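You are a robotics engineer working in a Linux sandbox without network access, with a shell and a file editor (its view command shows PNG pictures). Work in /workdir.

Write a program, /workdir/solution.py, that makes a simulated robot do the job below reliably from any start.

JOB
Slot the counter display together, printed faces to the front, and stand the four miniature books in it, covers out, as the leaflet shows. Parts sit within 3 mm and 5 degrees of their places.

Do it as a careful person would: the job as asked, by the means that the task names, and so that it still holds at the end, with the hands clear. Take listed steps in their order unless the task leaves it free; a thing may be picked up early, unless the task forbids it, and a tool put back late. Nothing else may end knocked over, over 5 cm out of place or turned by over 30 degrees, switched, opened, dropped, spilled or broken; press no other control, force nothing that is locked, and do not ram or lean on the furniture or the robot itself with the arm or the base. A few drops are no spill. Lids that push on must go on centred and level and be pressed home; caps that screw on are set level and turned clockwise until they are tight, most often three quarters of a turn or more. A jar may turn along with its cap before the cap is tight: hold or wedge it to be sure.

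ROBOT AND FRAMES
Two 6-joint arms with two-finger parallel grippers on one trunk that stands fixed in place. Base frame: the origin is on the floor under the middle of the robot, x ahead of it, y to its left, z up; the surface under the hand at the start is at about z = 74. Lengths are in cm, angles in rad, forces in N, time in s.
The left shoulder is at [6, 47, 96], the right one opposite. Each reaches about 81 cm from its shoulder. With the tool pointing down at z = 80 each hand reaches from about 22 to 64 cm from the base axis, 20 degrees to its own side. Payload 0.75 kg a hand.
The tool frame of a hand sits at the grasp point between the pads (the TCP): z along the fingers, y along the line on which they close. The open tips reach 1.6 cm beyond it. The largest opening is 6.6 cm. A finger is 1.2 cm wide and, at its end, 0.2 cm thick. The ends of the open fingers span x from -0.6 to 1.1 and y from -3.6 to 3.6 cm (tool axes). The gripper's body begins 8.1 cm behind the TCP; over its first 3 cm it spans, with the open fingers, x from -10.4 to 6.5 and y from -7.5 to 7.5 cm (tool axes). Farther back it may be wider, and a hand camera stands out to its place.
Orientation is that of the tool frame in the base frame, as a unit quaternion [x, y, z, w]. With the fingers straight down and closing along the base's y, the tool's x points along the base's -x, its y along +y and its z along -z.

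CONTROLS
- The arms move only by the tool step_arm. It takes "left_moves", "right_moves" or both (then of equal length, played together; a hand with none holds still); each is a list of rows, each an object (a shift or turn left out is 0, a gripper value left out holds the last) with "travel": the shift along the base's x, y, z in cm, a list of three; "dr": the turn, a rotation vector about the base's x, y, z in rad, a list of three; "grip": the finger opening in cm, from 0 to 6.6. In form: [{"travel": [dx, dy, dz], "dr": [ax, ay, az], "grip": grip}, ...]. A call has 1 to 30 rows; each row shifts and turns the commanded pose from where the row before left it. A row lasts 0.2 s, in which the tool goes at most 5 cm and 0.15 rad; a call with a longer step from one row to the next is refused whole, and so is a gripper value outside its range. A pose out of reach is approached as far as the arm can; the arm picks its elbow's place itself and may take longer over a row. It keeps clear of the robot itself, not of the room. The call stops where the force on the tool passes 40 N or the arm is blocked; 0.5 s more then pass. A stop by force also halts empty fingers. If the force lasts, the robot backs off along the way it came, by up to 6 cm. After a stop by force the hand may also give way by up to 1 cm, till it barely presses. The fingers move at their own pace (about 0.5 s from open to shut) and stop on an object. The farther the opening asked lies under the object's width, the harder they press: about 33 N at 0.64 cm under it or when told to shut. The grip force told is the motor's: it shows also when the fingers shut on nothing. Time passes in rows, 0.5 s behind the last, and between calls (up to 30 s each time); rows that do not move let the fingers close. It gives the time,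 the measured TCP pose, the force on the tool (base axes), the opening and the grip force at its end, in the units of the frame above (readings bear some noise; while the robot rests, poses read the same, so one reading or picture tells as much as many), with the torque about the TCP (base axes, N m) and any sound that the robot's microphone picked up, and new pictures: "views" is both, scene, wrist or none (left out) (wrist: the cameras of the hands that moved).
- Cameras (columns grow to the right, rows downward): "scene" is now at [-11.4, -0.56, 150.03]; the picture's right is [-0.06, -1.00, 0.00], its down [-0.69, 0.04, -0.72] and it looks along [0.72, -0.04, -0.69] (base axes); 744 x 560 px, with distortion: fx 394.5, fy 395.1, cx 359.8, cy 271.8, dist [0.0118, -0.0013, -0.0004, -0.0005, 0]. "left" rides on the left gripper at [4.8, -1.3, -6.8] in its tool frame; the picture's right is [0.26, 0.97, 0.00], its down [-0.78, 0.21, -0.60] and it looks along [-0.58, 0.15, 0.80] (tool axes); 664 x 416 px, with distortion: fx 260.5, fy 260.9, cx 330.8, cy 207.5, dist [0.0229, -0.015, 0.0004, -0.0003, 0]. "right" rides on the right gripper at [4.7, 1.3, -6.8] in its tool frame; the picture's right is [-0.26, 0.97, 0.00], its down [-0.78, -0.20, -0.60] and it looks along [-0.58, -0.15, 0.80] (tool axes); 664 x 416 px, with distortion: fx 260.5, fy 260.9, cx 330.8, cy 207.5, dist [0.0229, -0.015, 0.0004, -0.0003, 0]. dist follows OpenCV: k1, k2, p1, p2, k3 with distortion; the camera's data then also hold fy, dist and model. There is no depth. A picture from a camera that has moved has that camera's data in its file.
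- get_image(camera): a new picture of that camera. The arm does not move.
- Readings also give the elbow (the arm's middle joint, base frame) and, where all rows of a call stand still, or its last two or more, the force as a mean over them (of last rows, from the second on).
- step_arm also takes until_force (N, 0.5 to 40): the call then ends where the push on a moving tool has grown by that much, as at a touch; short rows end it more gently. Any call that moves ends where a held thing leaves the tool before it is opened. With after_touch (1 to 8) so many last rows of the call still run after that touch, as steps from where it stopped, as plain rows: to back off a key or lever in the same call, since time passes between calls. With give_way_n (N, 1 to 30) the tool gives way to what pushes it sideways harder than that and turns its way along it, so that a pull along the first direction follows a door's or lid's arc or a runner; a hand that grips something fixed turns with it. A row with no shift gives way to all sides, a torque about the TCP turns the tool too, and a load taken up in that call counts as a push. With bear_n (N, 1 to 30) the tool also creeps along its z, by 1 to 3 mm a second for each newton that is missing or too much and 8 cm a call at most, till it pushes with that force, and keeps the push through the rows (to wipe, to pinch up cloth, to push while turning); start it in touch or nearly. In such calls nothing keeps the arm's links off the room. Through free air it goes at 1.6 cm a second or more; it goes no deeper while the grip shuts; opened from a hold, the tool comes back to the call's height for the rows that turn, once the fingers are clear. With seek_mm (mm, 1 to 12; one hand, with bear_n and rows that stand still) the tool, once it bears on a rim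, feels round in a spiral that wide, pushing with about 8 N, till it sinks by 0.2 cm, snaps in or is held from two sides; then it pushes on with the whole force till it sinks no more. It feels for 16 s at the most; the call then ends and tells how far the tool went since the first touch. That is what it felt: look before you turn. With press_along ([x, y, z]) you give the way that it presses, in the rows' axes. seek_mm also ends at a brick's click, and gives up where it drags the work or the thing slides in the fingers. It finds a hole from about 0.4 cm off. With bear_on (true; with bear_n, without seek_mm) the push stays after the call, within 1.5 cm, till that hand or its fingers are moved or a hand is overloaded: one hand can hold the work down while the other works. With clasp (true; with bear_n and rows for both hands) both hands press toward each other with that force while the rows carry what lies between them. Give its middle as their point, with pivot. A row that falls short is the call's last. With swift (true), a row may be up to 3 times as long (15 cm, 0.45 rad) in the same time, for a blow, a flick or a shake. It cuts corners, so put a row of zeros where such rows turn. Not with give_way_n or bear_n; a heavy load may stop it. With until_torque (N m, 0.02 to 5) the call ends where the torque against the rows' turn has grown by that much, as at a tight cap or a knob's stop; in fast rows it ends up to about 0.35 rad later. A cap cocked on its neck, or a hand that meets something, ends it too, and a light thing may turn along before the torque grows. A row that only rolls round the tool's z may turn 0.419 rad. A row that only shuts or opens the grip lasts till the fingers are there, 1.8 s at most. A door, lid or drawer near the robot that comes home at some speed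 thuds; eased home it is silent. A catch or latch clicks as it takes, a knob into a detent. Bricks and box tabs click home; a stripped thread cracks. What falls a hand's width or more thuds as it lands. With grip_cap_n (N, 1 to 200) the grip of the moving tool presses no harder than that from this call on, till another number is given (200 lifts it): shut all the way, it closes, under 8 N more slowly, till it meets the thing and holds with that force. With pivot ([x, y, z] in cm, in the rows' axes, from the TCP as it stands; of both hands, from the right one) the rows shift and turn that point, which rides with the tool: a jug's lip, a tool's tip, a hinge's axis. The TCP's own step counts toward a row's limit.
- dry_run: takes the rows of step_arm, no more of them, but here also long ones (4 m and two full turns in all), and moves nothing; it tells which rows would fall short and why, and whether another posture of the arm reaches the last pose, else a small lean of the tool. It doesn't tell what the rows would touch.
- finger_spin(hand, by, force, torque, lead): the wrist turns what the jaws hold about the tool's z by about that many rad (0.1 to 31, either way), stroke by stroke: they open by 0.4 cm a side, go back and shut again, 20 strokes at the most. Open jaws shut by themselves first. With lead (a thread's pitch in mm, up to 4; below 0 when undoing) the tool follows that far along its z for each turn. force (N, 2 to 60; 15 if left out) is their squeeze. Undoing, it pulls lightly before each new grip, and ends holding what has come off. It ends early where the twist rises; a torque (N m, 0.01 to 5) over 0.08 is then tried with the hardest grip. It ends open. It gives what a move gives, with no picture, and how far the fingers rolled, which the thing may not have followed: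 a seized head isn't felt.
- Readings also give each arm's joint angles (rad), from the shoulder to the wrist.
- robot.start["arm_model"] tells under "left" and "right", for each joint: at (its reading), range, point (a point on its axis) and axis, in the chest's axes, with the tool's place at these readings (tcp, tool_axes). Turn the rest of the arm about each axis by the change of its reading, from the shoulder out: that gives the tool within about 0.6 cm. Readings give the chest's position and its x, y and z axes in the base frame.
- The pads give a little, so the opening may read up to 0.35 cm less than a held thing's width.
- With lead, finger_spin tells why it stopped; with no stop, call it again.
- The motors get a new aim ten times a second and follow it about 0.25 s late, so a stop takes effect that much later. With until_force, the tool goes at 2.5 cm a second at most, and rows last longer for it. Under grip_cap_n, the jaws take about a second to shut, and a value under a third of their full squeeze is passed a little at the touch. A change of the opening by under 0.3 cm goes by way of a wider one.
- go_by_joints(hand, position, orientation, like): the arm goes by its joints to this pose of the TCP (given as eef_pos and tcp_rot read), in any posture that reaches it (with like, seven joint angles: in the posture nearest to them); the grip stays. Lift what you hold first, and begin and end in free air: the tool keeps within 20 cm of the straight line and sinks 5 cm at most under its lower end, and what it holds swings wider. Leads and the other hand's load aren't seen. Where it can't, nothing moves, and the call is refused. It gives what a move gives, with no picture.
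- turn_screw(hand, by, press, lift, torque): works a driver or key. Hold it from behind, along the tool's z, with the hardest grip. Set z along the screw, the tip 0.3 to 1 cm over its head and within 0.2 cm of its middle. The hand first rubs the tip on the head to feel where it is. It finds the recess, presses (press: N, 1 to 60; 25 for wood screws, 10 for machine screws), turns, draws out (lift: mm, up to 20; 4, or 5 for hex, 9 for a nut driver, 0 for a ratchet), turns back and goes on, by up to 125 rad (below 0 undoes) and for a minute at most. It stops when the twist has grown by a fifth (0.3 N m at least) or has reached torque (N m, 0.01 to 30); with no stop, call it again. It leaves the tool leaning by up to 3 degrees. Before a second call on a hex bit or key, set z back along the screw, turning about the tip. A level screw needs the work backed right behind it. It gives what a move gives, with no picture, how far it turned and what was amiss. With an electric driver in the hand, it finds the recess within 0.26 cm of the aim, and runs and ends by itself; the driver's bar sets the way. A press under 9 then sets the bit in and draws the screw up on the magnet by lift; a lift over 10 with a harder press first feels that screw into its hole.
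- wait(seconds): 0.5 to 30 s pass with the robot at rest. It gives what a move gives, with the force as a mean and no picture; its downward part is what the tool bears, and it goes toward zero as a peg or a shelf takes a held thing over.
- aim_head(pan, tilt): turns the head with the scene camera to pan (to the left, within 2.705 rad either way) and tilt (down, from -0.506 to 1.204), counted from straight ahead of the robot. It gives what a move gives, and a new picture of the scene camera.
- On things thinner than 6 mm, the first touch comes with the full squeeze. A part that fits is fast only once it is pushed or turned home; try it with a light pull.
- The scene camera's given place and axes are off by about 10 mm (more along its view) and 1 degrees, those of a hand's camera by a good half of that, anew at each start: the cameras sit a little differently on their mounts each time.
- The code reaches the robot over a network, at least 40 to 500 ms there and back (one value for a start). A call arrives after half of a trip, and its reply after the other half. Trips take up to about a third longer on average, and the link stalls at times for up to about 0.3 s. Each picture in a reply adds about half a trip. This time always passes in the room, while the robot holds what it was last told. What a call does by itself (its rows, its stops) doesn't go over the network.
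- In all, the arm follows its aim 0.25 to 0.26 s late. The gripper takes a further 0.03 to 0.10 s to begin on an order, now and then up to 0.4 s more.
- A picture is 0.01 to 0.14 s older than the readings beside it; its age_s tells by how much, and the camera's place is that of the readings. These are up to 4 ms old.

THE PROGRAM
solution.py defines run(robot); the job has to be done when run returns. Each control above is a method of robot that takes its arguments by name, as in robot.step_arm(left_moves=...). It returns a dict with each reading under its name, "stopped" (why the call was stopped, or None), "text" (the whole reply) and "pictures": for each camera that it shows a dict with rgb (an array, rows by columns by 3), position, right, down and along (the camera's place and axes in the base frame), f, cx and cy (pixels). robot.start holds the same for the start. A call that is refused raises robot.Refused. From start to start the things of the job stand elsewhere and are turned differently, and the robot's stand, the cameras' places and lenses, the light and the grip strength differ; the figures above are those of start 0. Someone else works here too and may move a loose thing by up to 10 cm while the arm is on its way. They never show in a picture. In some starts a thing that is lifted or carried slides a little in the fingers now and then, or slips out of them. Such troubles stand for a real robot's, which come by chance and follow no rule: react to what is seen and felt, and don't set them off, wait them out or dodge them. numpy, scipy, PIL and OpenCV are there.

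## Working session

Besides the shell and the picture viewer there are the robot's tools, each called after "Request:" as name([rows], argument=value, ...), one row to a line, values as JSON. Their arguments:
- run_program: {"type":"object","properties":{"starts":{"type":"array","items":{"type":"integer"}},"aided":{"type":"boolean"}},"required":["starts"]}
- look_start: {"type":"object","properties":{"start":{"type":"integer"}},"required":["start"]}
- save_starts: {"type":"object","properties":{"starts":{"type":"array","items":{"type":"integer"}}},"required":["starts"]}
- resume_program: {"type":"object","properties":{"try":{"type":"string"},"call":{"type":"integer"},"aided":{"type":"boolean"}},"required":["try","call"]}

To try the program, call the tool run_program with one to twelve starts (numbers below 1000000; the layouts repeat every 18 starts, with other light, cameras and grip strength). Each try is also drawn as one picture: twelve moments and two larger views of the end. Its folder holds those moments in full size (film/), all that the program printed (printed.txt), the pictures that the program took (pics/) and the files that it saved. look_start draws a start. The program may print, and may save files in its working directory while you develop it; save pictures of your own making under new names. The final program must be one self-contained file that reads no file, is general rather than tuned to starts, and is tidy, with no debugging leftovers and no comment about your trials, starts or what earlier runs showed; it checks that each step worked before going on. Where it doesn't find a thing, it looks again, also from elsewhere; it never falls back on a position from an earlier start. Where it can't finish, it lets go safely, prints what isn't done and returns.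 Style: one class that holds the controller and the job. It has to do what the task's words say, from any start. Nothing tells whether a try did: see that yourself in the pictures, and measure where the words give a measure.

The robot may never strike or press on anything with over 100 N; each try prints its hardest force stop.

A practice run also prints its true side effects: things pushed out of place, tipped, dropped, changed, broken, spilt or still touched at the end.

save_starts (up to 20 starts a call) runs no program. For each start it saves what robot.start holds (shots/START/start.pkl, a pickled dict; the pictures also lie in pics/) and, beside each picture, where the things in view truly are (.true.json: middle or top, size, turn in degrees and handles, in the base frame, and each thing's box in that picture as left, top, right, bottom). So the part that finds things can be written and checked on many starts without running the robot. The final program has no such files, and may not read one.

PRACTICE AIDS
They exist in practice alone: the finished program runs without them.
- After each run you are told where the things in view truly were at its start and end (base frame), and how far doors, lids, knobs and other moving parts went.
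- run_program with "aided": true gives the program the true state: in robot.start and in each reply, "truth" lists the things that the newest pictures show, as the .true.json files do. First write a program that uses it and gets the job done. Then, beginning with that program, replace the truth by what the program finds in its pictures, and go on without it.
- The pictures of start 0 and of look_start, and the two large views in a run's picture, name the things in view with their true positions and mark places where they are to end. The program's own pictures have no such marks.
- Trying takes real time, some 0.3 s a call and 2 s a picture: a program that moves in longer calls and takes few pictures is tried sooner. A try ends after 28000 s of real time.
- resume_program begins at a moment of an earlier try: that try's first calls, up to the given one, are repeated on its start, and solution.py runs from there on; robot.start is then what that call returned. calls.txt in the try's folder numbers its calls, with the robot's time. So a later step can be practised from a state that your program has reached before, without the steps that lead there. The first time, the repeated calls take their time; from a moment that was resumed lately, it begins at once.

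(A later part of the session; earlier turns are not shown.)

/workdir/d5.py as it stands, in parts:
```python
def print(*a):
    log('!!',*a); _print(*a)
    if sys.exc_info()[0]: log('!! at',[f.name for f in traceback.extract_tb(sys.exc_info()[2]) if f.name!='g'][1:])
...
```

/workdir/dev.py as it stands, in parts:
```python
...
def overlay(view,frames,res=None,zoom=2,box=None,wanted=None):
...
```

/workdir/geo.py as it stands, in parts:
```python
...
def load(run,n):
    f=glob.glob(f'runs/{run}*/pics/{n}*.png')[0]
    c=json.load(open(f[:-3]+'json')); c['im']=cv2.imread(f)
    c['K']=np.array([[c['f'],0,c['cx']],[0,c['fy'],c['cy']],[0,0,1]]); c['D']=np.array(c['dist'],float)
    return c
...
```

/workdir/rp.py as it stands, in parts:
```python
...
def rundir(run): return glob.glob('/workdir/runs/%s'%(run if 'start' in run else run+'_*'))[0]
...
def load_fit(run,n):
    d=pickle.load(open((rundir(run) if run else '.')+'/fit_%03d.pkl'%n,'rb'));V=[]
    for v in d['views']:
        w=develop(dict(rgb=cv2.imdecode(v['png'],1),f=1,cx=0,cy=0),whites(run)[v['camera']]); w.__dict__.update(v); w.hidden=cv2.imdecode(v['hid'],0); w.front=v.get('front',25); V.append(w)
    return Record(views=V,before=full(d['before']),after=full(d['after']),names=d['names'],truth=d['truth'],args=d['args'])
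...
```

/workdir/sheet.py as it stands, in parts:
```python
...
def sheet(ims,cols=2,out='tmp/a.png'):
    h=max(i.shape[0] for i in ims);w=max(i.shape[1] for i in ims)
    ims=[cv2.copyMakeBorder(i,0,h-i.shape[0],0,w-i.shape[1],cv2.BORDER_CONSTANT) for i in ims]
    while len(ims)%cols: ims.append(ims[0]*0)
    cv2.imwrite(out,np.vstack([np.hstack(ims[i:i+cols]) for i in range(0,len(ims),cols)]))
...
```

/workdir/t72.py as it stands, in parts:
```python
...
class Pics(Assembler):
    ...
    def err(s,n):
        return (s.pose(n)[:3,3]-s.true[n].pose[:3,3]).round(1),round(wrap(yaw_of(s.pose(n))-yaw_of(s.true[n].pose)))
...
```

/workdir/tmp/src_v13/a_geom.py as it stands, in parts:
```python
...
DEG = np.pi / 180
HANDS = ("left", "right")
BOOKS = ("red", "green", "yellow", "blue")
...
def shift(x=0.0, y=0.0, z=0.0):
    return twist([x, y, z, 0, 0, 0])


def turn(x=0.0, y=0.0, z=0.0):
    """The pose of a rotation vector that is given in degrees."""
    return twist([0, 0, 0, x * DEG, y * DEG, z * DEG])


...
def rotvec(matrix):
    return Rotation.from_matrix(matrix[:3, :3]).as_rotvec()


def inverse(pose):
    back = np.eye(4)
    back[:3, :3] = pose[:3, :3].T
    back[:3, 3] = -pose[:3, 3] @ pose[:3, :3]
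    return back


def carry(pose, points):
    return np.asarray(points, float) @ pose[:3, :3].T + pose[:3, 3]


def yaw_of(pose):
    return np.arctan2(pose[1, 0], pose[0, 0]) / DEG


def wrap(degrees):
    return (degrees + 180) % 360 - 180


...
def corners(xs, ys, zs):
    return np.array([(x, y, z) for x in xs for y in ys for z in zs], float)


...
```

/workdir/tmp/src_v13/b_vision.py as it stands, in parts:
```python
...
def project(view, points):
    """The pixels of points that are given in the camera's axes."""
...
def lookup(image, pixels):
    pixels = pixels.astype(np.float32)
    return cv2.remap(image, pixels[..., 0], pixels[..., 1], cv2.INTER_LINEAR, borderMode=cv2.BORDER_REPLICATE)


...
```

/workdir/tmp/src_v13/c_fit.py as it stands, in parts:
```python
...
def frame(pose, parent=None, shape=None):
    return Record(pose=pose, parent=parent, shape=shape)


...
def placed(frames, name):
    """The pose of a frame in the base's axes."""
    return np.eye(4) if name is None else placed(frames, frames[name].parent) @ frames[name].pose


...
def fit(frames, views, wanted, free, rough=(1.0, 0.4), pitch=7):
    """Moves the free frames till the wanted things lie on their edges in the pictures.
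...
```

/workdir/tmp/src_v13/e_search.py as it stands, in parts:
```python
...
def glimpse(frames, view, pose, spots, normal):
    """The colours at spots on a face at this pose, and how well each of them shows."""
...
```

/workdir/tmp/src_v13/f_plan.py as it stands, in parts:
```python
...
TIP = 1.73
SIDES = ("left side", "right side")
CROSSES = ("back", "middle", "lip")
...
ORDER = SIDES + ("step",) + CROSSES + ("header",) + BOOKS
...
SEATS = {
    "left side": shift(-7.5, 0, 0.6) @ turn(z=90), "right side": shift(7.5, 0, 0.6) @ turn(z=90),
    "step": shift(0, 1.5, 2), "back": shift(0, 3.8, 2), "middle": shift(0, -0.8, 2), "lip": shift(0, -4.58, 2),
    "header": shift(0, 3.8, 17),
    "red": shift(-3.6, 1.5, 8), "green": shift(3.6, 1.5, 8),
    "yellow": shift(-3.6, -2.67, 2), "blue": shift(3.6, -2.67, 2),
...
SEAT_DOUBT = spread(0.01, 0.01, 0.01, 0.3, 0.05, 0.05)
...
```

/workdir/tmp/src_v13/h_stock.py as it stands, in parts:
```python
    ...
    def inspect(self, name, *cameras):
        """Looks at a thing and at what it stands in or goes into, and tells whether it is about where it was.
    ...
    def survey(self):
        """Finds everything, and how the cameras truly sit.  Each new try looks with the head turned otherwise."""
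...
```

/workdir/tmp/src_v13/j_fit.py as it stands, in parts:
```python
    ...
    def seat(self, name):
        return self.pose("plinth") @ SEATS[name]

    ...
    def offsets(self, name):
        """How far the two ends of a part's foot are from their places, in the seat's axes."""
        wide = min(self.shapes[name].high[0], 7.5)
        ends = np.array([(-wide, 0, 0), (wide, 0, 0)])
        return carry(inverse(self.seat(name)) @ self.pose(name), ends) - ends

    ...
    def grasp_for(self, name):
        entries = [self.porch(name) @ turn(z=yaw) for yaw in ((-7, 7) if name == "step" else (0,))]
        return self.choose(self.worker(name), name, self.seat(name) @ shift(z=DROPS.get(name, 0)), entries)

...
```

View /workdir/tmp/a.png

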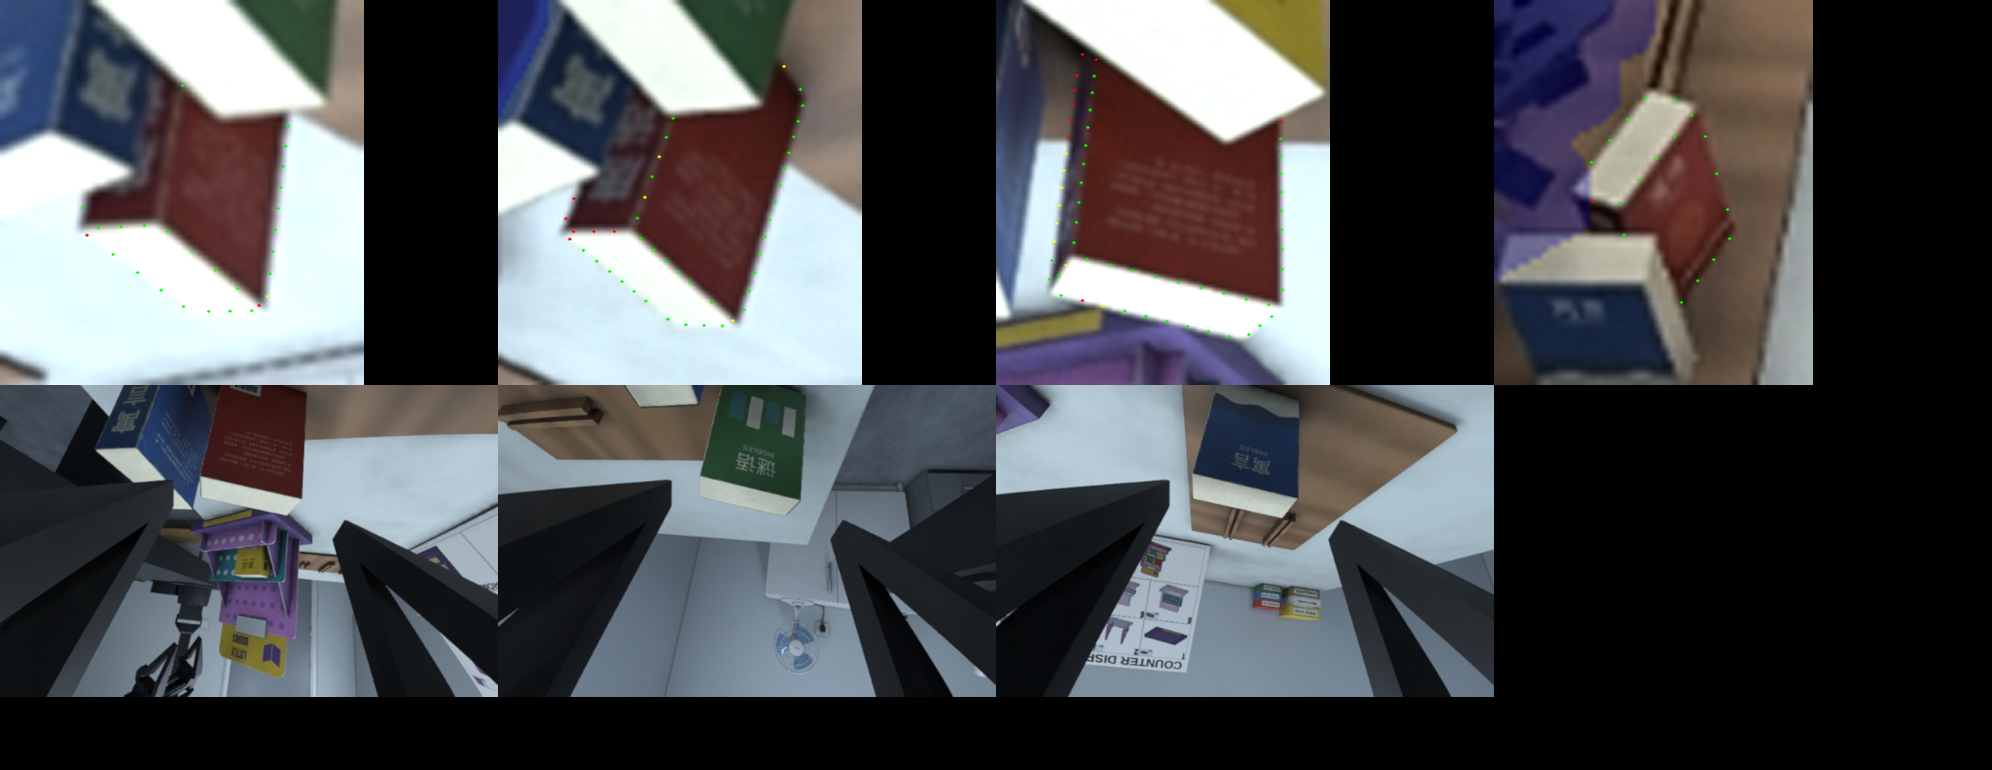

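```bash
cd /workdir && sed -n 1,60p src/b_vision.py; ls runs | cut -c1-3 | uniq -c | tr '\n' ' '; for r in 028 029 030 031 032; do echo $r $(ls runs/${r}_*/fit_*.pkl 2>/dev/null | wc -l); done; nproc; cat > t74.py <<'E'
"""mean pictures of the covers"""
from mock import *
from multiprocessing import Pool
xs,zs=np.linspace(-2.8,2.8,57),np.linspace(8.2,0,83)
G=np.array([(x,-1.11,z) for z in zs for x in xs])
def one(run):
    acc={}
    for n in range(1,len(glob.glob(rundir(run)+'/fit_*.pkl'))+1):
        d=pickle.load(open(rundir(run)+'/fit_%03d.pkl'%n,'rb'))
        if d['names'][0] not in BOOKS or d['after'][d['names'][0]].parent: continue
        f=load_fit(run,n); v=f.views[0]
        for b in BOOKS:
            for k in (0,1):
                pose=placed(f.after,b)@turn(z=180*k)
                if not glimpse(f.after,v,pose,G[::97],(0,-1,0))[1].any(): continue
                c,w=glimpse(f.after,v,pose,G,(0,-1,0))
                rgb=lookup(v.rgb.astype('f4'),project(v,carry(inverse(placed(f.after,v.camera))@pose,G))[:,None])[:,0]
                acc[b,k]=acc.get((b,k),0)+np.c_[rgb,0*w+1]*w[:,None]**3
    return acc
runs=[os.path.basename(r) for r in sorted(glob.glob('/workdir/runs/032_*'))]
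A=Pool(4).map(one,runs); ims=[]
for k in (0,1):
    for b in BOOKS:
        a=sum(x.get((b,k),np.zeros((len(G),4))) for x in A); im=np.clip(1.5*a[:,:3]/(a[:,3:]+1e-9),0,255).reshape(83,57,3)[...,::-1].astype('u1')
        ims.append(cv2.resize(im,None,fx=4,fy=4))
sheet(ims,4)
E
time python3 t74.py
```

```text
# ---------------------------------------------------------------- pictures

def colours_of(logs):
    """Brightness, redness and blueness, from the logarithms of red, green and blue."""
    return cv2.transform(logs, np.array([[1 / 3, 1 / 3, 1 / 3], [1, -1, 0], [-0.5, -0.5, 1]], np.float32))


def develop(picture, white):
    """A picture with its lens data, and its colours in the terms of PAINTS.

    Burnt-out highlights are taken for white."""
    rgb = picture["rgb"].astype(np.float32)
    logs = np.log(rgb / np.float32(white) + 0.02)
    logs = np.where(rgb >= 253, logs.max(2, keepdims=True), logs)
    return Record(rgb=rgb, colours=colours_of(logs), size=np.array(rgb.shape[1::-1]),
                  focal=np.array([picture["f"], picture.get("fy", picture["f"])]),
                  centre=np.array([picture["cx"], picture["cy"]]),
                  dist=np.array(picture.get("dist", np.zeros(5)), float), maps={})


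def table_white(picture):
    """The red, green and blue of the table's top in a picture."""
    view = develop(picture, 255)
    pixels = project(view, carry(inverse(camera_pose(picture)), corners(range(34, 68), range(-55, 56), [TABLE_Z])))
    spots = lookup(cv2.blur(view.rgb, (5, 5)), pixels[within(view, pixels, 5), None])
    logs, sound = np.log(spots[:, 0] + 1), spots.max((1, 2)) < 251
    if sound.sum() < 100:
        raise RuntimeError("the table is not to be seen")
    colours = colours_of(logs[:, None])[:, 0]
    grey = bright = sound & (colours[:, 0] >= np.percentile(colours[sound, 0], 55))
    for reach in (0.2, 0.1, 0.05):
        apart = np.hypot(*(colours[:, 1:] - np.median(colours[grey, 1:], 0)).T)
        grey = bright & (apart <= max(reach, np.percentile(apart[bright], 10)))
    return np.exp(np.percentile(colours[grey | ~sound, 0], 50) + np.median(logs[grey] - colours[grey, :1], 0))


def camera_pose(picture):
    pose = np.eye(4)
    axes = np.array([picture["right"], picture["down"], picture["along"]], float).T
    pose[:3, :3] = Rotation.from_matrix(axes).as_matrix()
    pose[:3, 3] = picture["position"]
    return pose


def project(view, points):
    """The pixels of points that are given in the camera's axes."""
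    flat = points[..., :2] / np.maximum(points[..., 2:], 0.05)
    x, y = flat[..., 0], flat[..., 1]
    square = np.minimum(x * x + y * y, 3.0)
    k1, k2, p1, p2 = view.dist[:4]
    bent = flat * (1 + square * (k1 + k2 * square))[..., None]
    bent[..., 0] += 2 * p1 * np.clip(x * y, -2, 2) + p2 * (square + 2 * np.minimum(x * x, 3))
    bent[..., 1] += 2 * p2 * np.clip(x * y, -2, 2) + p1 * (square + 2 * np.minimum(y * y, 3))
    return bent * view.focal + view.centre


def within(view, pixels, margin):
    return np.all((pixels > margin) & (pixels < view.size - 1 - margin), axis=-1)
      1 002       1 003       1 004       1 005       3 006       3 007       2 008       2 009       8 010       2 011       2 012       2 013       1 014       2 015       1 016       2 017       2 018       3 019       2 020       4 021       1 022       8 023      12 024       1 025      12 026      12 027      12 028      12 029       4 030      12 031      12 032      12 033      12 034      12 035 028 1416
029 1699
030 416
031 1548
032 1587
2
real	0m7.825s
user	0m9.543s
sys	0m1.050s
```

View /workdir/tmp/a.png

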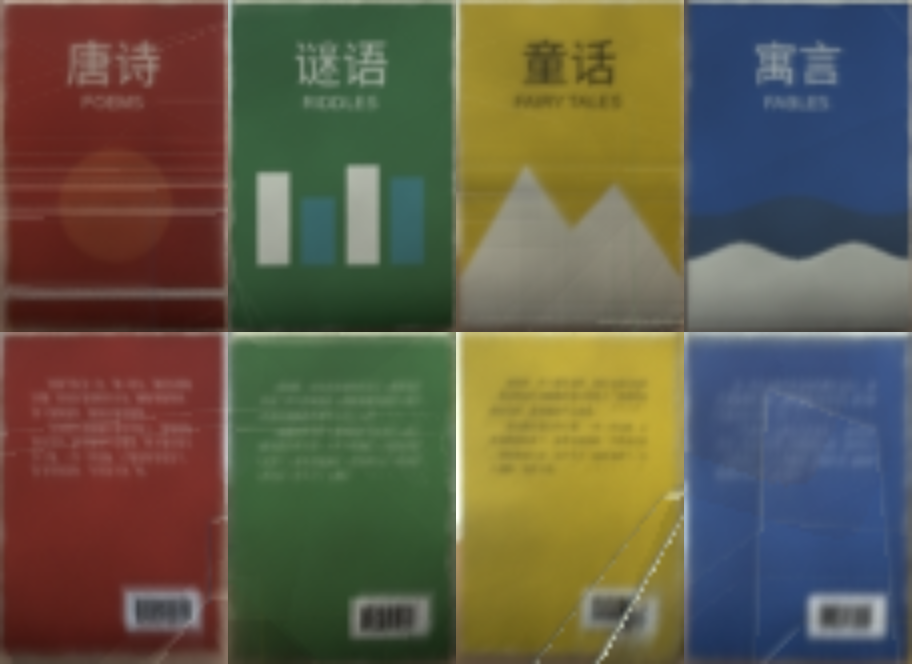

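```bash
cd /workdir && cat > t75.py <<'E'
"""colour spread of the lower left patch, front and back"""
from mock import *
from multiprocessing import Pool
G=corners(np.linspace(-2.2,-0.4,6),[-1.11],np.linspace(0.8,4,12))
def one(run):
    out=[]
    for n in range(1,len(glob.glob(rundir(run)+'/fit_*.pkl'))+1):
        d=pickle.load(open(rundir(run)+'/fit_%03d.pkl'%n,'rb'))
        if d['names'][0] not in BOOKS and n>1: continue
        f=load_fit(run,n)
        for b in BOOKS:
            if b not in f.after or f.after[b].parent=='plinth': continue
            t=[t for t in f.truth if t['name'].startswith(b)]
            P=placed(f.after,b)
            if not t or P[2,2]<.8 or np.linalg.norm(carry(P,[0,0,4.1])-t[0]['centre'])>1.5: continue
            wrong=abs(wrap(yaw_of(P)-t[0]['yaw']-90))>90
            for v in f.views:
              for k in (0,1):
                c,w=glimpse(f.after,v,P@turn(z=180*k),G,(0,-1,0))
                if (w>0).mean()>.3: out.append((run,n,v.camera,b,k^wrong,bool(f.after[b].parent),c,w))
    return out
if __name__=='__main__':
    runs=[os.path.basename(r) for r in sorted(glob.glob('/workdir/runs/0[23][0-9]_*')) if os.path.exists(r+'/fit_001.pkl') and os.path.basename(r)>='026']
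    A=sum(Pool(2).map(one,runs),[]); pickle.dump(A,open('/workdir/tmp/covers.pkl','wb')); print(len(A))
E
time python3 t75.py; cat > t76.py <<'E'
import pickle,numpy as np
np.set_printoptions(precision=3,suppress=True,linewidth=170)
A=pickle.load(open('tmp/covers.pkl','rb'))
for b in ('red','green','yellow','blue'):
  for held in (0,1):
    for k in (0,1):
        s=[np.linalg.norm(c[w>0,1:].std(0)) for r,n,cam,bb,kk,h,c,w in A if bb==b and kk==k and h==held and (w>0).mean()>.8]
        if s: print(b,'held' if held else 'free','back ' if k else 'front',len(s),np.percentile(s,[0,2,10,50,90,98,100]))
E
python3 t76.py
```

```text
7552
red free front 326 [0.047 0.074 0.109 0.18  0.287 0.37  0.564]
red free back  150 [0.022 0.026 0.033 0.089 0.198 0.288 0.308]
red held front 658 [0.023 0.053 0.071 0.157 0.228 0.261 0.292]
red held back  6 [0.026 0.026 0.028 0.035 0.051 0.061 0.063]
green free front 1057 [0.067 0.092 0.127 0.181 0.24  0.265 0.295]
green free back  257 [0.018 0.021 0.026 0.04  0.071 0.114 0.154]
green held front 346 [0.041 0.053 0.076 0.236 0.267 0.285 0.329]
yellow free front 437 [0.098 0.143 0.186 0.362 0.474 0.505 0.548]
yellow free back  43 [0.019 0.021 0.023 0.044 0.174 0.245 0.28 ]
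yellow held front 231 [0.294 0.315 0.331 0.367 0.398 0.421 0.449]
yellow held back  2 [0.124 0.125 0.127 0.139 0.151 0.154 0.154]
blue free front 1765 [0.086 0.178 0.215 0.309 0.347 0.365 0.401]
blue free back  92 [0.018 0.019 0.028 0.041 0.08  0.148 0.185]
blue held front 423 [0.069 0.083 0.109 0.296 0.338 0.362 0.381]
blue held back  6 [0.038 0.04  0.046 0.062 0.079 0.08  0.08 ]
real	2m1.724s
user	2m56.791s
sys	0m7.685s
```

```bash
cd /workdir && sed -e 's/^G=.*/G=corners(np.linspace(-1.9,1.9,20),[-1.11],np.linspace(6.15,7.1,6))/' -e "s/ or f.after\[b\].parent=='plinth'//" -e "s/bool(f.after\[b\].parent)/{None:0,'plinth':2}.get(f.after[b].parent,1)/" -e 's/covers.pkl/titles.pkl/' t75.py > t77.py && time python3 t77.py; cat > t78.py <<'E'
import pickle,numpy as np
np.set_printoptions(precision=2,suppress=True,linewidth=170)
A=pickle.load(open('tmp/titles.pkl','rb'))
x=np.abs(np.repeat(np.linspace(-1.9,1.9,20),6)); mid,fl=x<1.0,x>1.4
for b in ('red','green','yellow','blue'):
  for held in (0,1,2):
    for k in (0,1):
        s=np.array([c[mid].mean(0)-c[fl].mean(0) for r,n,cam,bb,kk,h,c,w in A if bb==b and kk==k and h==held and w.min()>0])
        if len(s): print(b,('free','held','disp')[held],'back ' if k else 'front','%4d'%len(s),np.median(s,0),np.percentile(s[:,0],[0,1,10,50,90,99,100]),np.percentile(np.linalg.norm(s,axis=1),[0,1,10,50,90,99,100]))
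E
python3 t78.py
```

```text
14020
red free front  593 [ 0.43 -0.41  0.24] [0.04 0.13 0.29 0.43 0.5  0.54 0.57] [0.04 0.16 0.4  0.64 0.76 0.82 0.86]
red free back   125 [ 0.04 -0.03  0.02] [-0.04 -0.03  0.02  0.04  0.08  0.1   0.22] [0.01 0.02 0.03 0.06 0.11 0.14 0.24]
red held front  401 [ 0.41 -0.37  0.18] [0.02 0.1  0.33 0.41 0.46 0.51 0.54] [0.06 0.1  0.48 0.58 0.67 0.74 0.79]
red held back     5 [ 0.05 -0.03  0.  ] [0.04 0.04 0.04 0.05 0.06 0.06 0.06] [0.05 0.05 0.05 0.05 0.06 0.07 0.07]
red disp front 2007 [ 0.32 -0.33  0.16] [0.   0.05 0.12 0.32 0.45 0.51 0.59] [0.01 0.05 0.12 0.48 0.68 0.77 0.87]
green free front  922 [0.34 0.19 0.04] [0.   0.07 0.2  0.34 0.4  0.44 0.51] [0.01 0.08 0.21 0.4  0.47 0.52 0.61]
green free back   169 [0.04 0.03 0.01] [-0.01 -0.    0.02  0.04  0.06  0.07  0.08] [0.01 0.01 0.04 0.05 0.07 0.08 0.1 ]
green held front  331 [0.41 0.22 0.05] [-0.    0.12  0.35  0.41  0.46  0.5   0.51] [0.05 0.12 0.41 0.47 0.53 0.56 0.57]
green disp front 2027 [0.27 0.18 0.03] [0.05 0.08 0.13 0.27 0.43 0.52 0.61] [0.05 0.08 0.13 0.33 0.51 0.61 0.69]
yellow free front  792 [-0.28 -0.01  0.06] [-0.54 -0.46 -0.39 -0.28 -0.17 -0.08 -0.01] [0.02 0.12 0.21 0.3  0.44 0.55 0.67]
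yellow free back    78 [-0.01 -0.    0.03] [-0.11 -0.06 -0.02 -0.01  0.02  0.03  0.03] [0.01 0.01 0.02 0.04 0.06 0.09 0.11]
yellow held front  425 [-0.27 -0.02  0.19] [-0.38 -0.37 -0.33 -0.27 -0.21 -0.16 -0.08] [0.09 0.27 0.29 0.33 0.38 0.41 0.44]
yellow disp front 1198 [-0.26 -0.01  0.17] [-0.45 -0.41 -0.35 -0.26 -0.17 -0.13 -0.11] [0.11 0.14 0.21 0.31 0.4  0.46 0.48]
yellow disp back    34 [0.2  0.04 0.05] [0.16 0.16 0.18 0.2  0.22 0.24 0.24] [0.17 0.17 0.2  0.21 0.24 0.25 0.25]
blue free front 1595 [ 0.35  0.17 -0.28] [-0.01  0.11  0.23  0.35  0.42  0.47  0.51] [0.03 0.11 0.27 0.48 0.58 0.65 0.72]
blue free back    87 [ 0.03  0.   -0.01] [-0.07 -0.03  0.    0.03  0.06  0.07  0.07] [0.   0.   0.02 0.04 0.07 0.08 0.08]
blue held front  572 [ 0.36  0.17 -0.29] [0.13 0.23 0.28 0.36 0.42 0.46 0.49] [0.14 0.33 0.39 0.49 0.58 0.67 0.71]
blue held back     2 [ 0.06  0.01 -0.02] [0.05 0.05 0.05 0.06 0.07 0.08 0.08] [0.05 0.05 0.06 0.07 0.08 0.09 0.09]
blue disp front  480 [ 0.36  0.17 -0.29] [0.15 0.18 0.24 0.36 0.41 0.46 0.52] [0.17 0.2  0.27 0.49 0.57 0.67 0.73]
blue disp back     7 [ 0.04  0.02 -0.  ] [0.02 0.02 0.02 0.04 0.08 0.1  0.1 ] [0.02 0.02 0.02 0.04 0.09 0.1  0.1 ]
real	1m49.136s
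user	3m6.532s
sys	0m5.827s
```

```bash
cd /workdir && cat > t78.py <<'E'
import pickle,numpy as np
np.set_printoptions(precision=2,suppress=True,linewidth=170)
A=pickle.load(open('tmp/titles.pkl','rb'))
x=np.abs(np.repeat(np.linspace(-1.9,1.9,20),6)); mid,fl=x<1.0,x>1.4
R=[(r,n,cam,b,k,h,w.min(),(c[mid,0].mean()-c[fl,0].mean())*(-1 if b=='yellow' else 1)) for r,n,cam,b,k,h,c,w in A if w.min()>0]
for cam in ('scene','left eye','right eye'):
  for held in (0,1,2):
    for k in (0,1):
        s=np.array([e[-2:] for e in R if e[2]==cam and e[4]==k and e[5]==held])
        if len(s): print('%-9s'%cam,('free','held','disp')[held],'back ' if k else 'front','%4d'%len(s),'w',np.percentile(s[:,0],[10,50,90]),'ink',np.percentile(s[:,1],[0,1,5,20,50,90,99,100]))
for e in R:
    if e[2]!='scene' and e[5]<2 and (e[-1]>.11)==bool(e[4]): print(*e[:6],'%.2f %.2f'%e[6:])
E
python3 t78.py | head -60
```

```text
scene     free front 1461 w [0.6  0.7  0.84] ink [0.22 0.26 0.29 0.34 0.38 0.46 0.52 0.57]
scene     free back   137 w [0.55 0.63 0.74] ink [-0.03 -0.03 -0.01  0.02  0.04  0.07  0.1   0.11]
scene     held back     1 w [0.46 0.46 0.46] ink [0.06 0.06 0.06 0.06 0.06 0.06 0.06 0.06]
scene     disp front  618 w [0.44 0.51 0.65] ink [0.11 0.15 0.17 0.22 0.28 0.36 0.47 0.48]
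left eye  free front 1249 w [0.67 2.   2.  ] ink [0.01 0.11 0.17 0.24 0.32 0.44 0.51 0.56]
left eye  free back   252 w [0.62 1.28 2.  ] ink [-0.07 -0.02 -0.01  0.01  0.03  0.06  0.09  0.22]
left eye  held front 1728 w [2. 2. 2.] ink [-0.    0.16  0.22  0.28  0.36  0.44  0.49  0.54]
left eye  held back     6 w [2. 2. 2.] ink [0.04 0.04 0.04 0.04 0.05 0.06 0.08 0.08]
left eye  disp front 3385 w [1.67 2.   2.  ] ink [0.01 0.14 0.19 0.26 0.34 0.45 0.52 0.61]
left eye  disp back    41 w [0.48 0.57 0.73] ink [-0.24 -0.24 -0.22 -0.21 -0.2   0.04  0.09  0.1 ]
right eye free front 1192 w [0.49 0.76 1.32] ink [-0.01  0.05  0.13  0.2   0.29  0.38  0.44  0.47]
right eye free back    70 w [0.5  0.78 1.73] ink [-0.04 -0.03 -0.02  0.01  0.03  0.04  0.06  0.06]
right eye held front    1 w [0.85 0.85 0.85] ink [0.18 0.18 0.18 0.18 0.18 0.18 0.18 0.18]
right eye disp front 1709 w [0.42 0.63 1.33] ink [0.   0.05 0.08 0.12 0.16 0.32 0.39 0.45]
026_start70 68 left eye red 1 0 0.64 0.22
026_start70 68 left eye yellow 0 0 1.10 0.01
026_start73 86 right eye green 0 0 0.41 0.07
026_start73 87 right eye green 0 0 0.41 0.08
026_start78 81 left eye yellow 0 0 0.61 0.05
026_start80 79 left eye yellow 0 0 0.57 0.08
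027_start86 98 right eye green 0 0 0.97 0.09
027_start93 98 right eye green 0 0 0.60 0.02
027_start93 99 right eye green 0 0 0.60 0.00
027_start93 102 right eye green 0 0 0.60 0.04
027_start99 84 right eye yellow 0 0 0.55 0.05
027_start99 84 right eye blue 0 0 0.49 0.01
027_start99 85 right eye yellow 0 0 0.55 0.05
027_start99 85 right eye blue 0 0 0.49 0.01
028_start103 84 left eye red 0 1 2.00 0.05
028_start103 85 left eye red 0 1 2.00 0.02
028_start103 86 left eye red 0 1 2.00 0.10
028_start103 87 left eye red 0 1 2.00 0.03
028_start103 88 right eye green 0 0 0.69 0.09
028_start103 112 left eye green 0 1 0.54 0.11
028_start103 114 left eye green 0 1 0.64 0.08
028_start109 75 left eye red 0 0 0.59 0.10
029_start112 131 right eye blue 0 0 0.41 0.07
029_start112 132 right eye blue 0 0 0.41 0.06
029_start112 135 right eye blue 0 0 0.41 0.11
029_start113 128 left eye green 0 1 0.48 -0.00
029_start118 78 left eye red 0 0 0.61 0.10
029_start119 85 left eye red 0 0 0.41 0.04
029_start121 85 left eye red 0 0 0.41 0.09
029_start122 73 left eye yellow 0 0 0.60 0.10
030_start0 67 left eye yellow 0 1 0.62 0.08
030_start0 68 left eye yellow 0 1 0.64 0.08
030_start1 54 left eye blue 0 0 0.50 0.08
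030_start2 8 left eye yellow 0 0 0.51 0.06
031_start124 115 right eye green 0 0 0.44 0.07
031_start124 116 right eye green 0 0 0.44 0.06
031_start124 117 right eye green 0 0 0.44 0.06
031_start124 118 right eye green 0 0 0.44 0.10
031_start124 119 right eye green 0 0 0.43 0.05
031_start124 120 right eye green 0 0 0.43 0.07
031_start124 121 right eye green 0 0 0.43 0.08
031_start124 122 right eye green 0 0 0.43 0.10
031_start127 80 left eye yellow 0 0 0.41 0.10
031_start127 97 right eye green 0 0 0.43 0.08
031_start127 98 right eye green 0 0 0.43 0.10
031_start127 99 right eye green 0 0 0.43 0.11
```

```bash
cd /workdir && for d in runs/02[4-9]_* runs/03[12]_*; do [ -f $d/log.txt ] && echo "$(basename $d | sed s/start//) $(grep -m1 'TAKE back' $d/log.txt | sed -E 's/.*cost ([^ ]+) tilt ([0-9]+).*/c\1 t\2/') n$(grep -c 'PUSHED.* back' $d/log.txt) $(grep 'PUSHED to -0.10 back' $d/log.txt | sed -E 's/.*ends//; s/mid.*Fz/Fz/; s/  */ /g' | tr '\n' '|')"; done | sort -k3,3 -k2,2 | awk '{print}' | sed 's/\[ /[/g; s/0\././g' | cut -c1-130
```

```text
024_50  n0 
024_60  n0 
024_63  n0 
025_0  n0 
026_68  n0 
027_91  n0 
028_100  n0 
028_104  n0 
031_130  n0 
024_57 c.3 t0 n4  [.05 -.03 -.03] [.05 -.15 .06] lean -.8 Fz 1.5|
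027_93 c.3 t10 n6  [-.03 .01 .04] [-.03 .04 .08] lean .3 Fz 9.9|
027_97 c.3 t10 n4  [-.04 .05 .02] [-.04 -.04 .04] lean -.1 Fz 12.4|
027_99 c.3 t10 n4  [.07 -.11 .04] [.07 -.15 .05] lean -.4 Fz 8.7|
028_105 c.3 t10 n5  [-.05 -.02 . ] [-.05 -.07 .09] lean -.3 Fz 11.6|
028_111 c.3 t10 n5  [-.01 .07 .1 ] [-.01 -.05 .03] lean .1 Fz 7.5|
029_115 c.3 t10 n5  [-.07 . .03] [-.07 .02 .04] lean .1 Fz 5.4|
029_117 c.3 t10 n5  [.03 -.03 .02] [.03 -.08 .09] lean -.1 Fz 9.4|
031_133 c.3 t10 n4  [.01 -.01 .02] [.01 -.03 .18] lean -.1 Fz 9.3|
031_135 c.3 t10 n4  [.07 . -. ] [.07 .03 .03] lean .3 Fz 5.3|
027_96 c.6 t10 n4  [.01 .09 .13] [.01 .05 .06] lean .4 Fz 3.6|
029_114 c.6 t10 n4  [-.06 .06 .03] [-.06 -.03 .14] lean .4 Fz 5.6|
029_123 c.6 t10 n6  [.09 -.06 -.04] [.09 -.05 .01] lean .2 Fz 8.3|
024_51 c.7 t10 n4  [-. -.02 .09] [-. .02 -.02] lean .4 Fz 1.7|
026_78 c.7 t10 n4  [. . .14] [. -.02 .01] lean .3 Fz 3.8|
026_79 c.7 t10 n4  [-.07 .12 .1 ] [-.07 .08 .07] lean .6 Fz 7.4|
032_141 c.7 t10 n6  [-.01 -.02 .02] [-.01 -.05 .03] lean .2 Fz 12.5|
026_69 c.9 t10 n5  [.05 -.1 .04] [.05 -.01 .03] lean -.1 Fz 1.9|
026_76 c5.0 t10 n4  [.02 .07 -. ] [.02 .01 .06] lean .2 Fz 7.2|
024_58 c5.2 t10 n6  [.01 .02 .01] [.01 -.04 . ] lean .1 Fz 3.6|
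027_84 c2.1 t11 n4  [-.02 -.05 .07] [-.02 -.09 .15] lean -.2 Fz 1.4|
028_102 c2.1 t11 n5  [.08 -.09 .07] [.08 -.03 .05] lean -.3 Fz 3.6|
032_138 c2.3 t12 n4  [-.01 -.07 .02] [-.01 -.11 .08] lean -.3 Fz 1.2|
027_94 c5.0 t14 n5  [-.03 .04 .05] [-.03 -.05 .13] lean .3 Fz 11.5|
029_112 c5.3 t18 n6  [.08 .01 .02] [.08 -.04 .02] lean -.2 Fz 3.3|
028_110 c.7 t20 n4  [-.02 .02 .01] [-.02 -.03 .04] lean .2 Fz 9.5|
031_128 c.7 t20 n5  [-.05 -.04 -.02] [-.05 -. .11] lean .2 Fz 9.5|
031_132 c.7 t20 n5  [. -.01 .04] [. -.04 .14] lean .0 Fz 7.1|
032_146 c.7 t20 n4  [-.03 .05 .09] [-.03 .08 .07] lean .3 Fz .7|
029_113 c.9 t20 n5  [-.02 .02 -.01] [-.02 .01 .04] lean .1 Fz 3.5|
024_61 c1.0 t20 n5  [-.03 .02 .1 ] [-.03 -.07 . ] lean .1 Fz 12.0|
026_81 c1.0 t20 n5  [-.08 -. .09] [-.08 -.12 .13] lean -.1 Fz 11.8|
024_52 c1.1 t20 n9  [-.19 -.09 4.5 ] [-.22 -.19 5.31] lean -.2 Fz 33.7| [-.04 -.01 .04] [-.04 -.06 .03] lean .2 Fz 6.3|
024_53 c1.2 t20 n4  [.1 -.08 .1 ] [.09 -.02 .02] lean -.2 Fz 5.1|
031_131 c1.2 t20 n4  [.01 -.1 .05] [.01 -.11 .15] lean -.1 Fz 2.5|
029_120 c2.3 t21 n5  [-. -.05 .05] [-. -.06 .12] lean .1 Fz 9.4|
027_98 c6.1 t25 n5  [. .05 .05] [. .1 .09] lean .0 Fz 6.0|
029_116 c6.3 t25 n5  [.08 -.11 -.01] [.08 -.12 .04] lean -.3 Fz 2.7|
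031_134 c6.3 t25 n4  [-.02 -.01 .1 ] [-.02 -.07 .1 ] lean -.1 Fz 2.6|
026_80 c6.5 t25 n8  [.02 -.09 -.01] [.02 -.19 .08] lean -.6 Fz 7.8|
032_147 c.0 t3 n4  [.11 -.02 .06] [.11 .03 .02] lean .3 Fz 1.5|
031_129 c.3 t3 n4  [-.03 .15 .01] [-.03 .11 .04] lean -.2 Fz 11.6|
027_31 c1.0 t30 n4  [-. .02 -.01] [-. .02 .03] lean .1 Fz 7.8|
028_103 c1.0 t30 n7  [-.03 -.03 . ] [-.04 -.06 .28] lean .1 Fz 8.2|
028_106 c1.0 t30 n4  [-.04 -.03 -.03] [-.04 .09 .08] lean -.0 Fz 7.1|
029_121 c1.0 t30 n4  [.08 -.02 -. ] [.08 -.03 .09] lean -.3 Fz 5.3|
031_124 c1.0 t30 n6  [.07 -.05 .04] [.07 -.02 .06] lean -.0 Fz 3.5|
032_139 c1.0 t30 n5  [.07 -.06 .07] [.07 -.05 .04] lean -.1 Fz 4.0|
032_142 c1.0 t30 n4  [.02 .03 -.04] [.02 .05 .05] lean .3 Fz 9.1|
031_126 c1.2 t30 n4  [-.03 .05 .05] [-.03 .07 .19] lean .2 Fz 8.5|
024_67 c1.3 t30 n7  [-.07 .12 -.02] [-.07 .01 .02] lean .3 Fz 7.4|
026_70 c1.3 t30 n4  [.07 . .05] [.07 .01 .07] lean -.2 Fz .7|
026_85 c1.3 t30 n4  [.03 .03 -.02] [.03 -.03 .04] lean .2 Fz 4.1|
032_144 c1.3 t30 n4  [-.04 -.06 .03] [-.05 -.03 .28] lean -.0 Fz 1.1|
028_107 c1.4 t30 n4  [-.02 -.03 .01] [-.02 -.03 .08] lean .3 Fz 1.4|
024_54 c1.6 t30 n4  [-.07 -.08 .03] [-.07 -.11 .14] lean -.4 Fz 9.5|
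026_71 c1.7 t30 n4  [-.04 .01 .04] [-.04 -.05 .09] lean .0 Fz 2.2|
026_82 c5.4 t31 n4  [.06 -.04 -.03] [.06 .07 .01] lean -.0 Fz 6.4|
029_118 c5.6 t31 n4  [.1 .06 -.01] [.1 -.04 .1 ] lean .1 Fz 8.1|
024_55 c6.0 t31 n4  [.06 -.01 .06] [.06 -.07 .13] lean -.2 Fz 3.1|
032_136 c5.4 t32 n4  [.1 . .04] [.1 -.05 .08] lean .0 Fz 3.0|
027_86 c1.5 t45 n6  [.07 -.03 .06] [.07 .08 .05] lean .1 Fz 2.7|
028_101 c1.5 t45 n4  [.08 -.06 .2 ] [.08 .04 .1 ] lean -.1 Fz 3.2|
029_119 c1.5 t45 n4  [.05 .02 . ] [.05 -. .06] lean -.0 Fz 4.8|
029_122 c1.5 t45 n4  [.05 .06 .01] [.05 .11 .02] lean .3 Fz 3.9|
031_125 c1.5 t45 n4  [-.02 -.08 .03] [-.02 -.13 .12] lean .0 Fz 9.0|
032_140 c1.5 t45 n4  [-. -.08 -.01] [-. .01 .04] lean -.1 Fz 4.8|
032_143 c1.6 t45 n5  [-.06 -.02 -.02] [-.06 -.02 .12] lean .2 Fz 1.1|
028_108 c1.7 t45 n4  [-.01 -.08 -.02] [-.01 -.02 .05] lean .1 Fz 4.4|
027_83 c2.1 t45 n5  [-.01 -.06 .07] [-.01 -.07 .23] lean -.1 Fz 7.5|
032_137 c2.1 t45 n5  [.06 -.09 -.01] [.06 -.09 .02] lean -.3 Fz 4.2|
028_109 c5.5 t46 n4  [.12 -.14 -.02] [.12 -.04 .08] lean -.6 Fz 4.1|
027_64 c5.7 t46 n4  [.12 -.05 .07] [.12 .03 .05] lean -.0 Fz 3.6|
026_73 c5.8 t46 n5  [-.01 -.09 .03] [-.01 .06 .02] lean -.2 Fz 2.5|
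032_145 c4.9 t60 n4  [. .1 -.06] [. .1 .07] lean -.0 Fz 3.8|
031_127 c5.5 t60 n4  [.04 -.06 .03] [.04 -.03 .16] lean -.0 Fz 1.0|
```

```bash
cd /workdir && W=170 ./lg2 032_start137 "TAKE back" | head -32; cat > t79.py <<'E'
from t72 import *
m=Pics('035_start173'); m.survey()
m.frames['plinth'].pose=shift(*(np.array([41.1,-5.6,74])+m.err('plinth')[0]*[1,1,0]))@turn(z=-148)
for n in ORDER[:3]: m.frames[n]=frame(SEATS[n],'plinth',m.shapes[n]); m.done.append(n)
h=m.hands['right']; g=m.grasp_for('back'); print(g.cost,carry(g.taking,[0,0,TIP]),g.taking[:3,2])
m.at=186; h.gap=2.2
for k in range(2): print(m.inspect('back','right','scene'),'tip',carry(inverse(m.pose('back'))@m.pose('right'),[0,0,TIP]))
h.gap=.2; h.held='back'; m.frames[h.hold].pose=shift(z=TIP-.3); m.frames['back'].parent=h.hold; m.frames['back'].pose=inverse(g.carrying@m.frames[h.hold].pose)
ims=[]
for k in range(6):
    m.inspect('back',*HANDS); o=inverse(m.seat('back'))@m.pose('back'); T=inverse(m.pose('back'))@m.pose('right')
    print(*m.offsets('back'),'lean',(rotvec(o)/DEG).round(1),'tip',carry(T,[0,0,TIP]),'y',T[:3,1],[(rotvec(inverse(SEATS[s])@m.frames[s].pose)[0]/DEG).round(1) for s in SIDES],m.offsets('step')[:,1])
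    if k in(3,5): ims.append(overlay(m.views[0],m.frames,750,'auto',['back',*SIDES]))
sheet(ims,2)
E
python3 t79.py | grep -v "votes\|find\|refit"
```

```text
[163 354s] TAKE back cost 2.1 tilt 45 across .3 up [. .03 1.]
[165 367s] reckon right [. 0 . 3. 0 -3.]
[167 367s] fit#50 right+scene back 188/0.83 moved [-.18 .38 0 1.63 .04 -.45] err [.23 .17 .03] .5 7.7s
[168 372s] stroke r miss [-.52 -.4 .13] rot [1.2 -.1 .7]
[170 372s] fit#51 right+scene back 201/0.76 moved [.01 .07 0 .06 .01 .01] err [.28 .14 .03] .5 3.4s
[171 377s] stroke r miss [.15 .19 -.16] rot [-.6 -.1 -.3]
[172 380s] stroke r miss [.4 .06 -.25] rot [-.4 0 -.4]
[173 383s] stroke r miss [-.2 -.02 -.11] rot [.5 -.1 .]
[174 388s] THRUST r miss [.18 .15 -.21] rot [-.5 .2 -.3]
[175 389s] gap right .0 -> .19
[179 409s] reckon right [. 0 -1. 0 2. -4.]
[180 411s] reckon left [-1. 0 -6. 0 7. .]
[182 411s] fit#52 left+right back 414/0.84 moved [.16 -.07 -.25 -.03 -.3 -.05] err [.07 -.02 .08] .2 1.8s
[183 416s] stroke r miss [.08 -.05 -.16] rot [.1 .2 .1]
[185 416s] fit#53 left+right back 420/0.85 moved [-.01 0 -.08 -.02 -.06 .04] err [.15 .01 .01] .1 1.5s
[185 416s] LINED back ends [.34 .01 14.23] [.34 0 14.19] lean .1 mid [.36 -.01 14.21] true [.44 -.07 14.2] yaw 0 tilt 0 Fz 1.1
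[186 422s] THRUST r miss [.14 .18 .02] rot [-.1 .3 -.3]
[188 422s] fit#54 left+right back 423/0.87 moved [. -.01 .02 .08 -.16 .03] err [.13 .04 .03] .8 4.9s
[188 422s] PUSHED to 13.40 back ends [.33 .12 13.45] [.33 .04 13.42] lean -.0 mid [.35 .08 13.43] true [.47 .15 13.4] yaw -1 tilt 0 Fz .9
[189 430s] THRUST r miss [-.12 0 .4] rot [-.1 .7 .2]
[190 434s] wiggle .25 [-.12 .05 8.44] [-.12 .02 8.21]
[191 437s] wiggle .35 [-.24 -.03 8.52] [-.24 -.03 8.18]
[193 437s] fit#55 left+right back 419/0.88 moved [.21 .04 .04 -.01 -.6 -.02] err [.14 .01 .08] .1 3.1s
[193 437s] PUSHED to 7.90 back ends [-.04 .08 8.47] [-.04 .06 8.29] lean -.2 mid [.06 .11 8.38] true [.19 .09 8.3] yaw 0 tilt 1 Fz 6.6
[194 443s] stroke r miss [.11 -.13 .02] rot [-.2 0 -.2]
[195 445s] stroke r miss [-.59 -.23 1.29] rot [-.5 1.5 .]
[196 448s] stroke r miss [.31 -.01 -.21] rot [-.2 -.3 -.3]
[197 450s] stroke r miss [.1 -.02 -.17] rot [-.1 -.2 -.1]
[199 450s] fit#56 left+right back 429/0.86 moved [.49 0 -.06 -.13 -1.86 -.08] err [.14 .02 .02] .9 3.8s
[200 456s] stroke r miss [.26 -.08 -.32] rot [-.1 -.5 -.2]
[201 458s] stroke r miss [.16 .05 -.24] rot [-.1 -.3 -.3]
[202 461s] stroke r miss [.04 -.03 -.03] rot [-.3 0 -.4]
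1.8752076095748018 [ 0.   0.  14.8] [-0.71  0.   -0.71]
True tip [ 3.88  0.16 18.23]
True tip [ 2.52 -0.27 16.81]
[ 0.19 -0.45 17.17] [ 0.19 -0.36 16.92] lean [-1.1  1.   0.3] tip [ 0.02 -0.22 13.89] y [-0.    1.    0.02] [np.float64(-2.1), np.float64(0.1)] [-0.1  -0.05]
[ 0.04 -0.14 14.97] [ 0.04 -0.1  14.97] lean [-0.5 -0.   0.1] tip [-0.15 -0.24 13.69] y [0.   1.   0.02] [np.float64(0.1), np.float64(0.2)] [-0.07 -0.07]
[ 0.08 -0.12 13.48] [ 0.08 -0.02 13.43] lean [-0.   0.2  0.4] tip [-0.21 -0.25 13.65] y [0.   1.   0.02] [np.float64(0.2), np.float64(0.1)] [-0.05 -0.08]
[ 0.15 -0.04  7.58] [0.15 0.04 7.63] lean [-0.6 -0.2  0.3] tip [-0.28 -0.25 13.59] y [0.01 1.   0.02] [np.float64(0.9), np.float64(0.7)] [-0.04 -0.02]
[0.01 0.03 5.1 ] [0.   0.08 4.96] lean [0.  0.5 0.2] tip [-0.34 -0.28 13.58] y [0.01 1.   0.02] [np.float64(0.2), np.float64(0.3)] [-0.04 -0.01]
[-0.07 -0.12  3.03] [-0.07 -0.24  3.35] lean [-1.1 -1.2 -0.5] tip [-0.43 -0.31 13.5 ] y [-0.    1.    0.01] [np.float64(-1.5), np.float64(-1.1)] [-0.05 -0.25]
```

View /workdir/tmp/a.png

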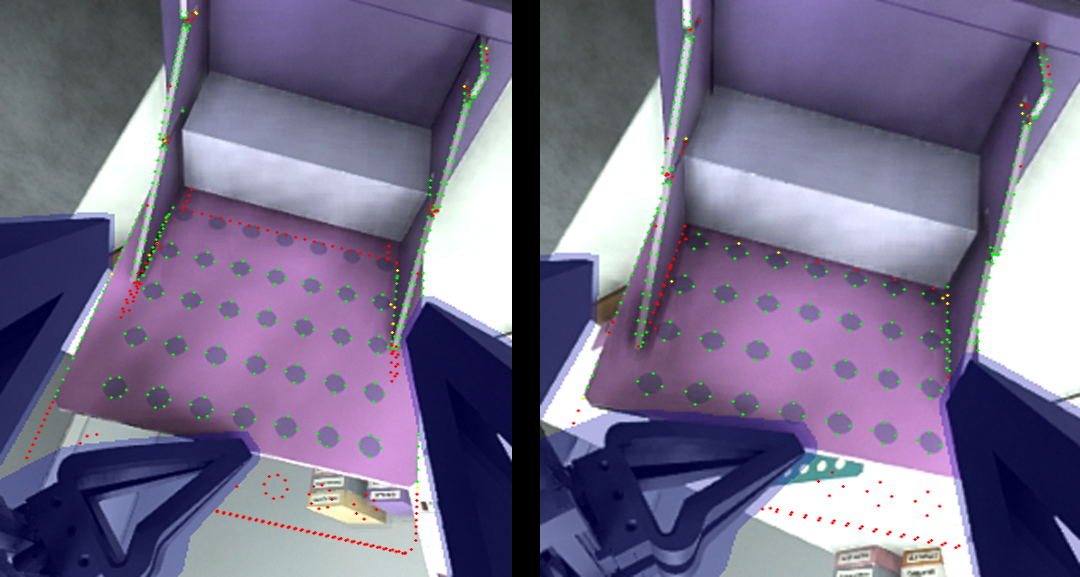

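```bash
cd /workdir && cat > t80.py <<'E'
"""shares of the places that are one row or column of dots off"""
from mock import *
from multiprocessing import Pool
W=[(0,0),(0,-3),(0,3),(13/6,0),(-13/6,0)]
def one(run):
    out=[]
    for n in range(1,len(glob.glob(rundir(run)+'/fit_*.pkl'))+1):
        d=pickle.load(open(rundir(run)+'/fit_%03d.pkl'%n,'rb')); b=d['names'][0]
        if b not in CROSSES: continue
        f=load_fit(run,n); P=f.after[b].pose; r=[]; t=time.time()
        for x,z in W:
            f.after[b].pose=P@shift(x,0,z); q=fit(f.after,f.views,[b],{b:SEAT_DOUBT},()); r.append((q.share[b],q.count[b]))
        out.append((run,n,b,f.after[b].parent,np.array(r),time.time()-t))
    return out
if __name__=='__main__':
    runs=[os.path.basename(r) for r in sorted(glob.glob('/workdir/runs/03[12]_*'))]
    A=sum(Pool(2).map(one,runs),[]); pickle.dump(A,open('/workdir/tmp/alias.pkl','wb')); print(len(A),np.mean([a[5] for a in A]))
    for b in CROSSES:
        for p in ('cross holder','right hold','plinth'):
            R=np.array([a[4][:,0] for a in A if a[2:4]==(b,p)])
            print(b,p,len(R),'true',np.percentile(R[:,0],[0,5,50]),'lead over z',np.percentile(R[:,0]-R[:,1:3].max(1),[0,5,50]),'over x',np.percentile(R[:,0]-R[:,3:].max(1),[0,5,50]),'max alias',R[:,1:].max(0))
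E
time python3 t80.py
```

```text
703 0.12458909694025899
back cross holder 46 true [0.6  0.67 0.83] lead over z [0.12 0.14 0.51] over x [0.07 0.11 0.18] max alias [0.84 0.77 0.75 0.78]
back right hold 159 true [0.77 0.82 0.89] lead over z [0.21 0.26 0.32] over x [0.13 0.18 0.28] max alias [0.62 0.64 0.71 0.7 ]
back plinth 23 true [0.77 0.77 0.8 ] lead over z [0.22 0.24 0.35] over x [0.12 0.13 0.18] max alias [0.54 0.59 0.67 0.71]
middle cross holder 46 true [0.72 0.79 0.87] lead over z [0.15 0.22 0.68] over x [0.08 0.11 0.18] max alias [0.75 0.67 0.78 0.82]
middle right hold 174 true [0.86 0.89 0.94] lead over z [0.45 0.48 0.6 ] over x [0.13 0.15 0.22] max alias [0.48 0.47 0.81 0.82]
middle plinth 69 true [0.77 0.88 0.92] lead over z [0.15 0.33 0.51] over x [0.14 0.14 0.17] max alias [0.62 0.45 0.78 0.8 ]
lip cross holder 46 true [0.78 0.81 0.91] lead over z [0.13 0.15 0.67] over x [0.04 0.05 0.1 ] max alias [0.76 0.58 0.9  0.89]
lip right hold 117 true [0.8  0.83 0.9 ] lead over z [0.54 0.63 0.84] over x [0.01 0.03 0.13] max alias [0.25 0.32 0.89 0.9 ]
lip plinth 23 true [0.78 0.79 0.87] lead over z [0.35 0.55 0.64] over x [0.08 0.08 0.14] max alias [0.52 0.26 0.73 0.8 ]
real	1m3.429s
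user	1m57.917s
sys	0m1.919s
```

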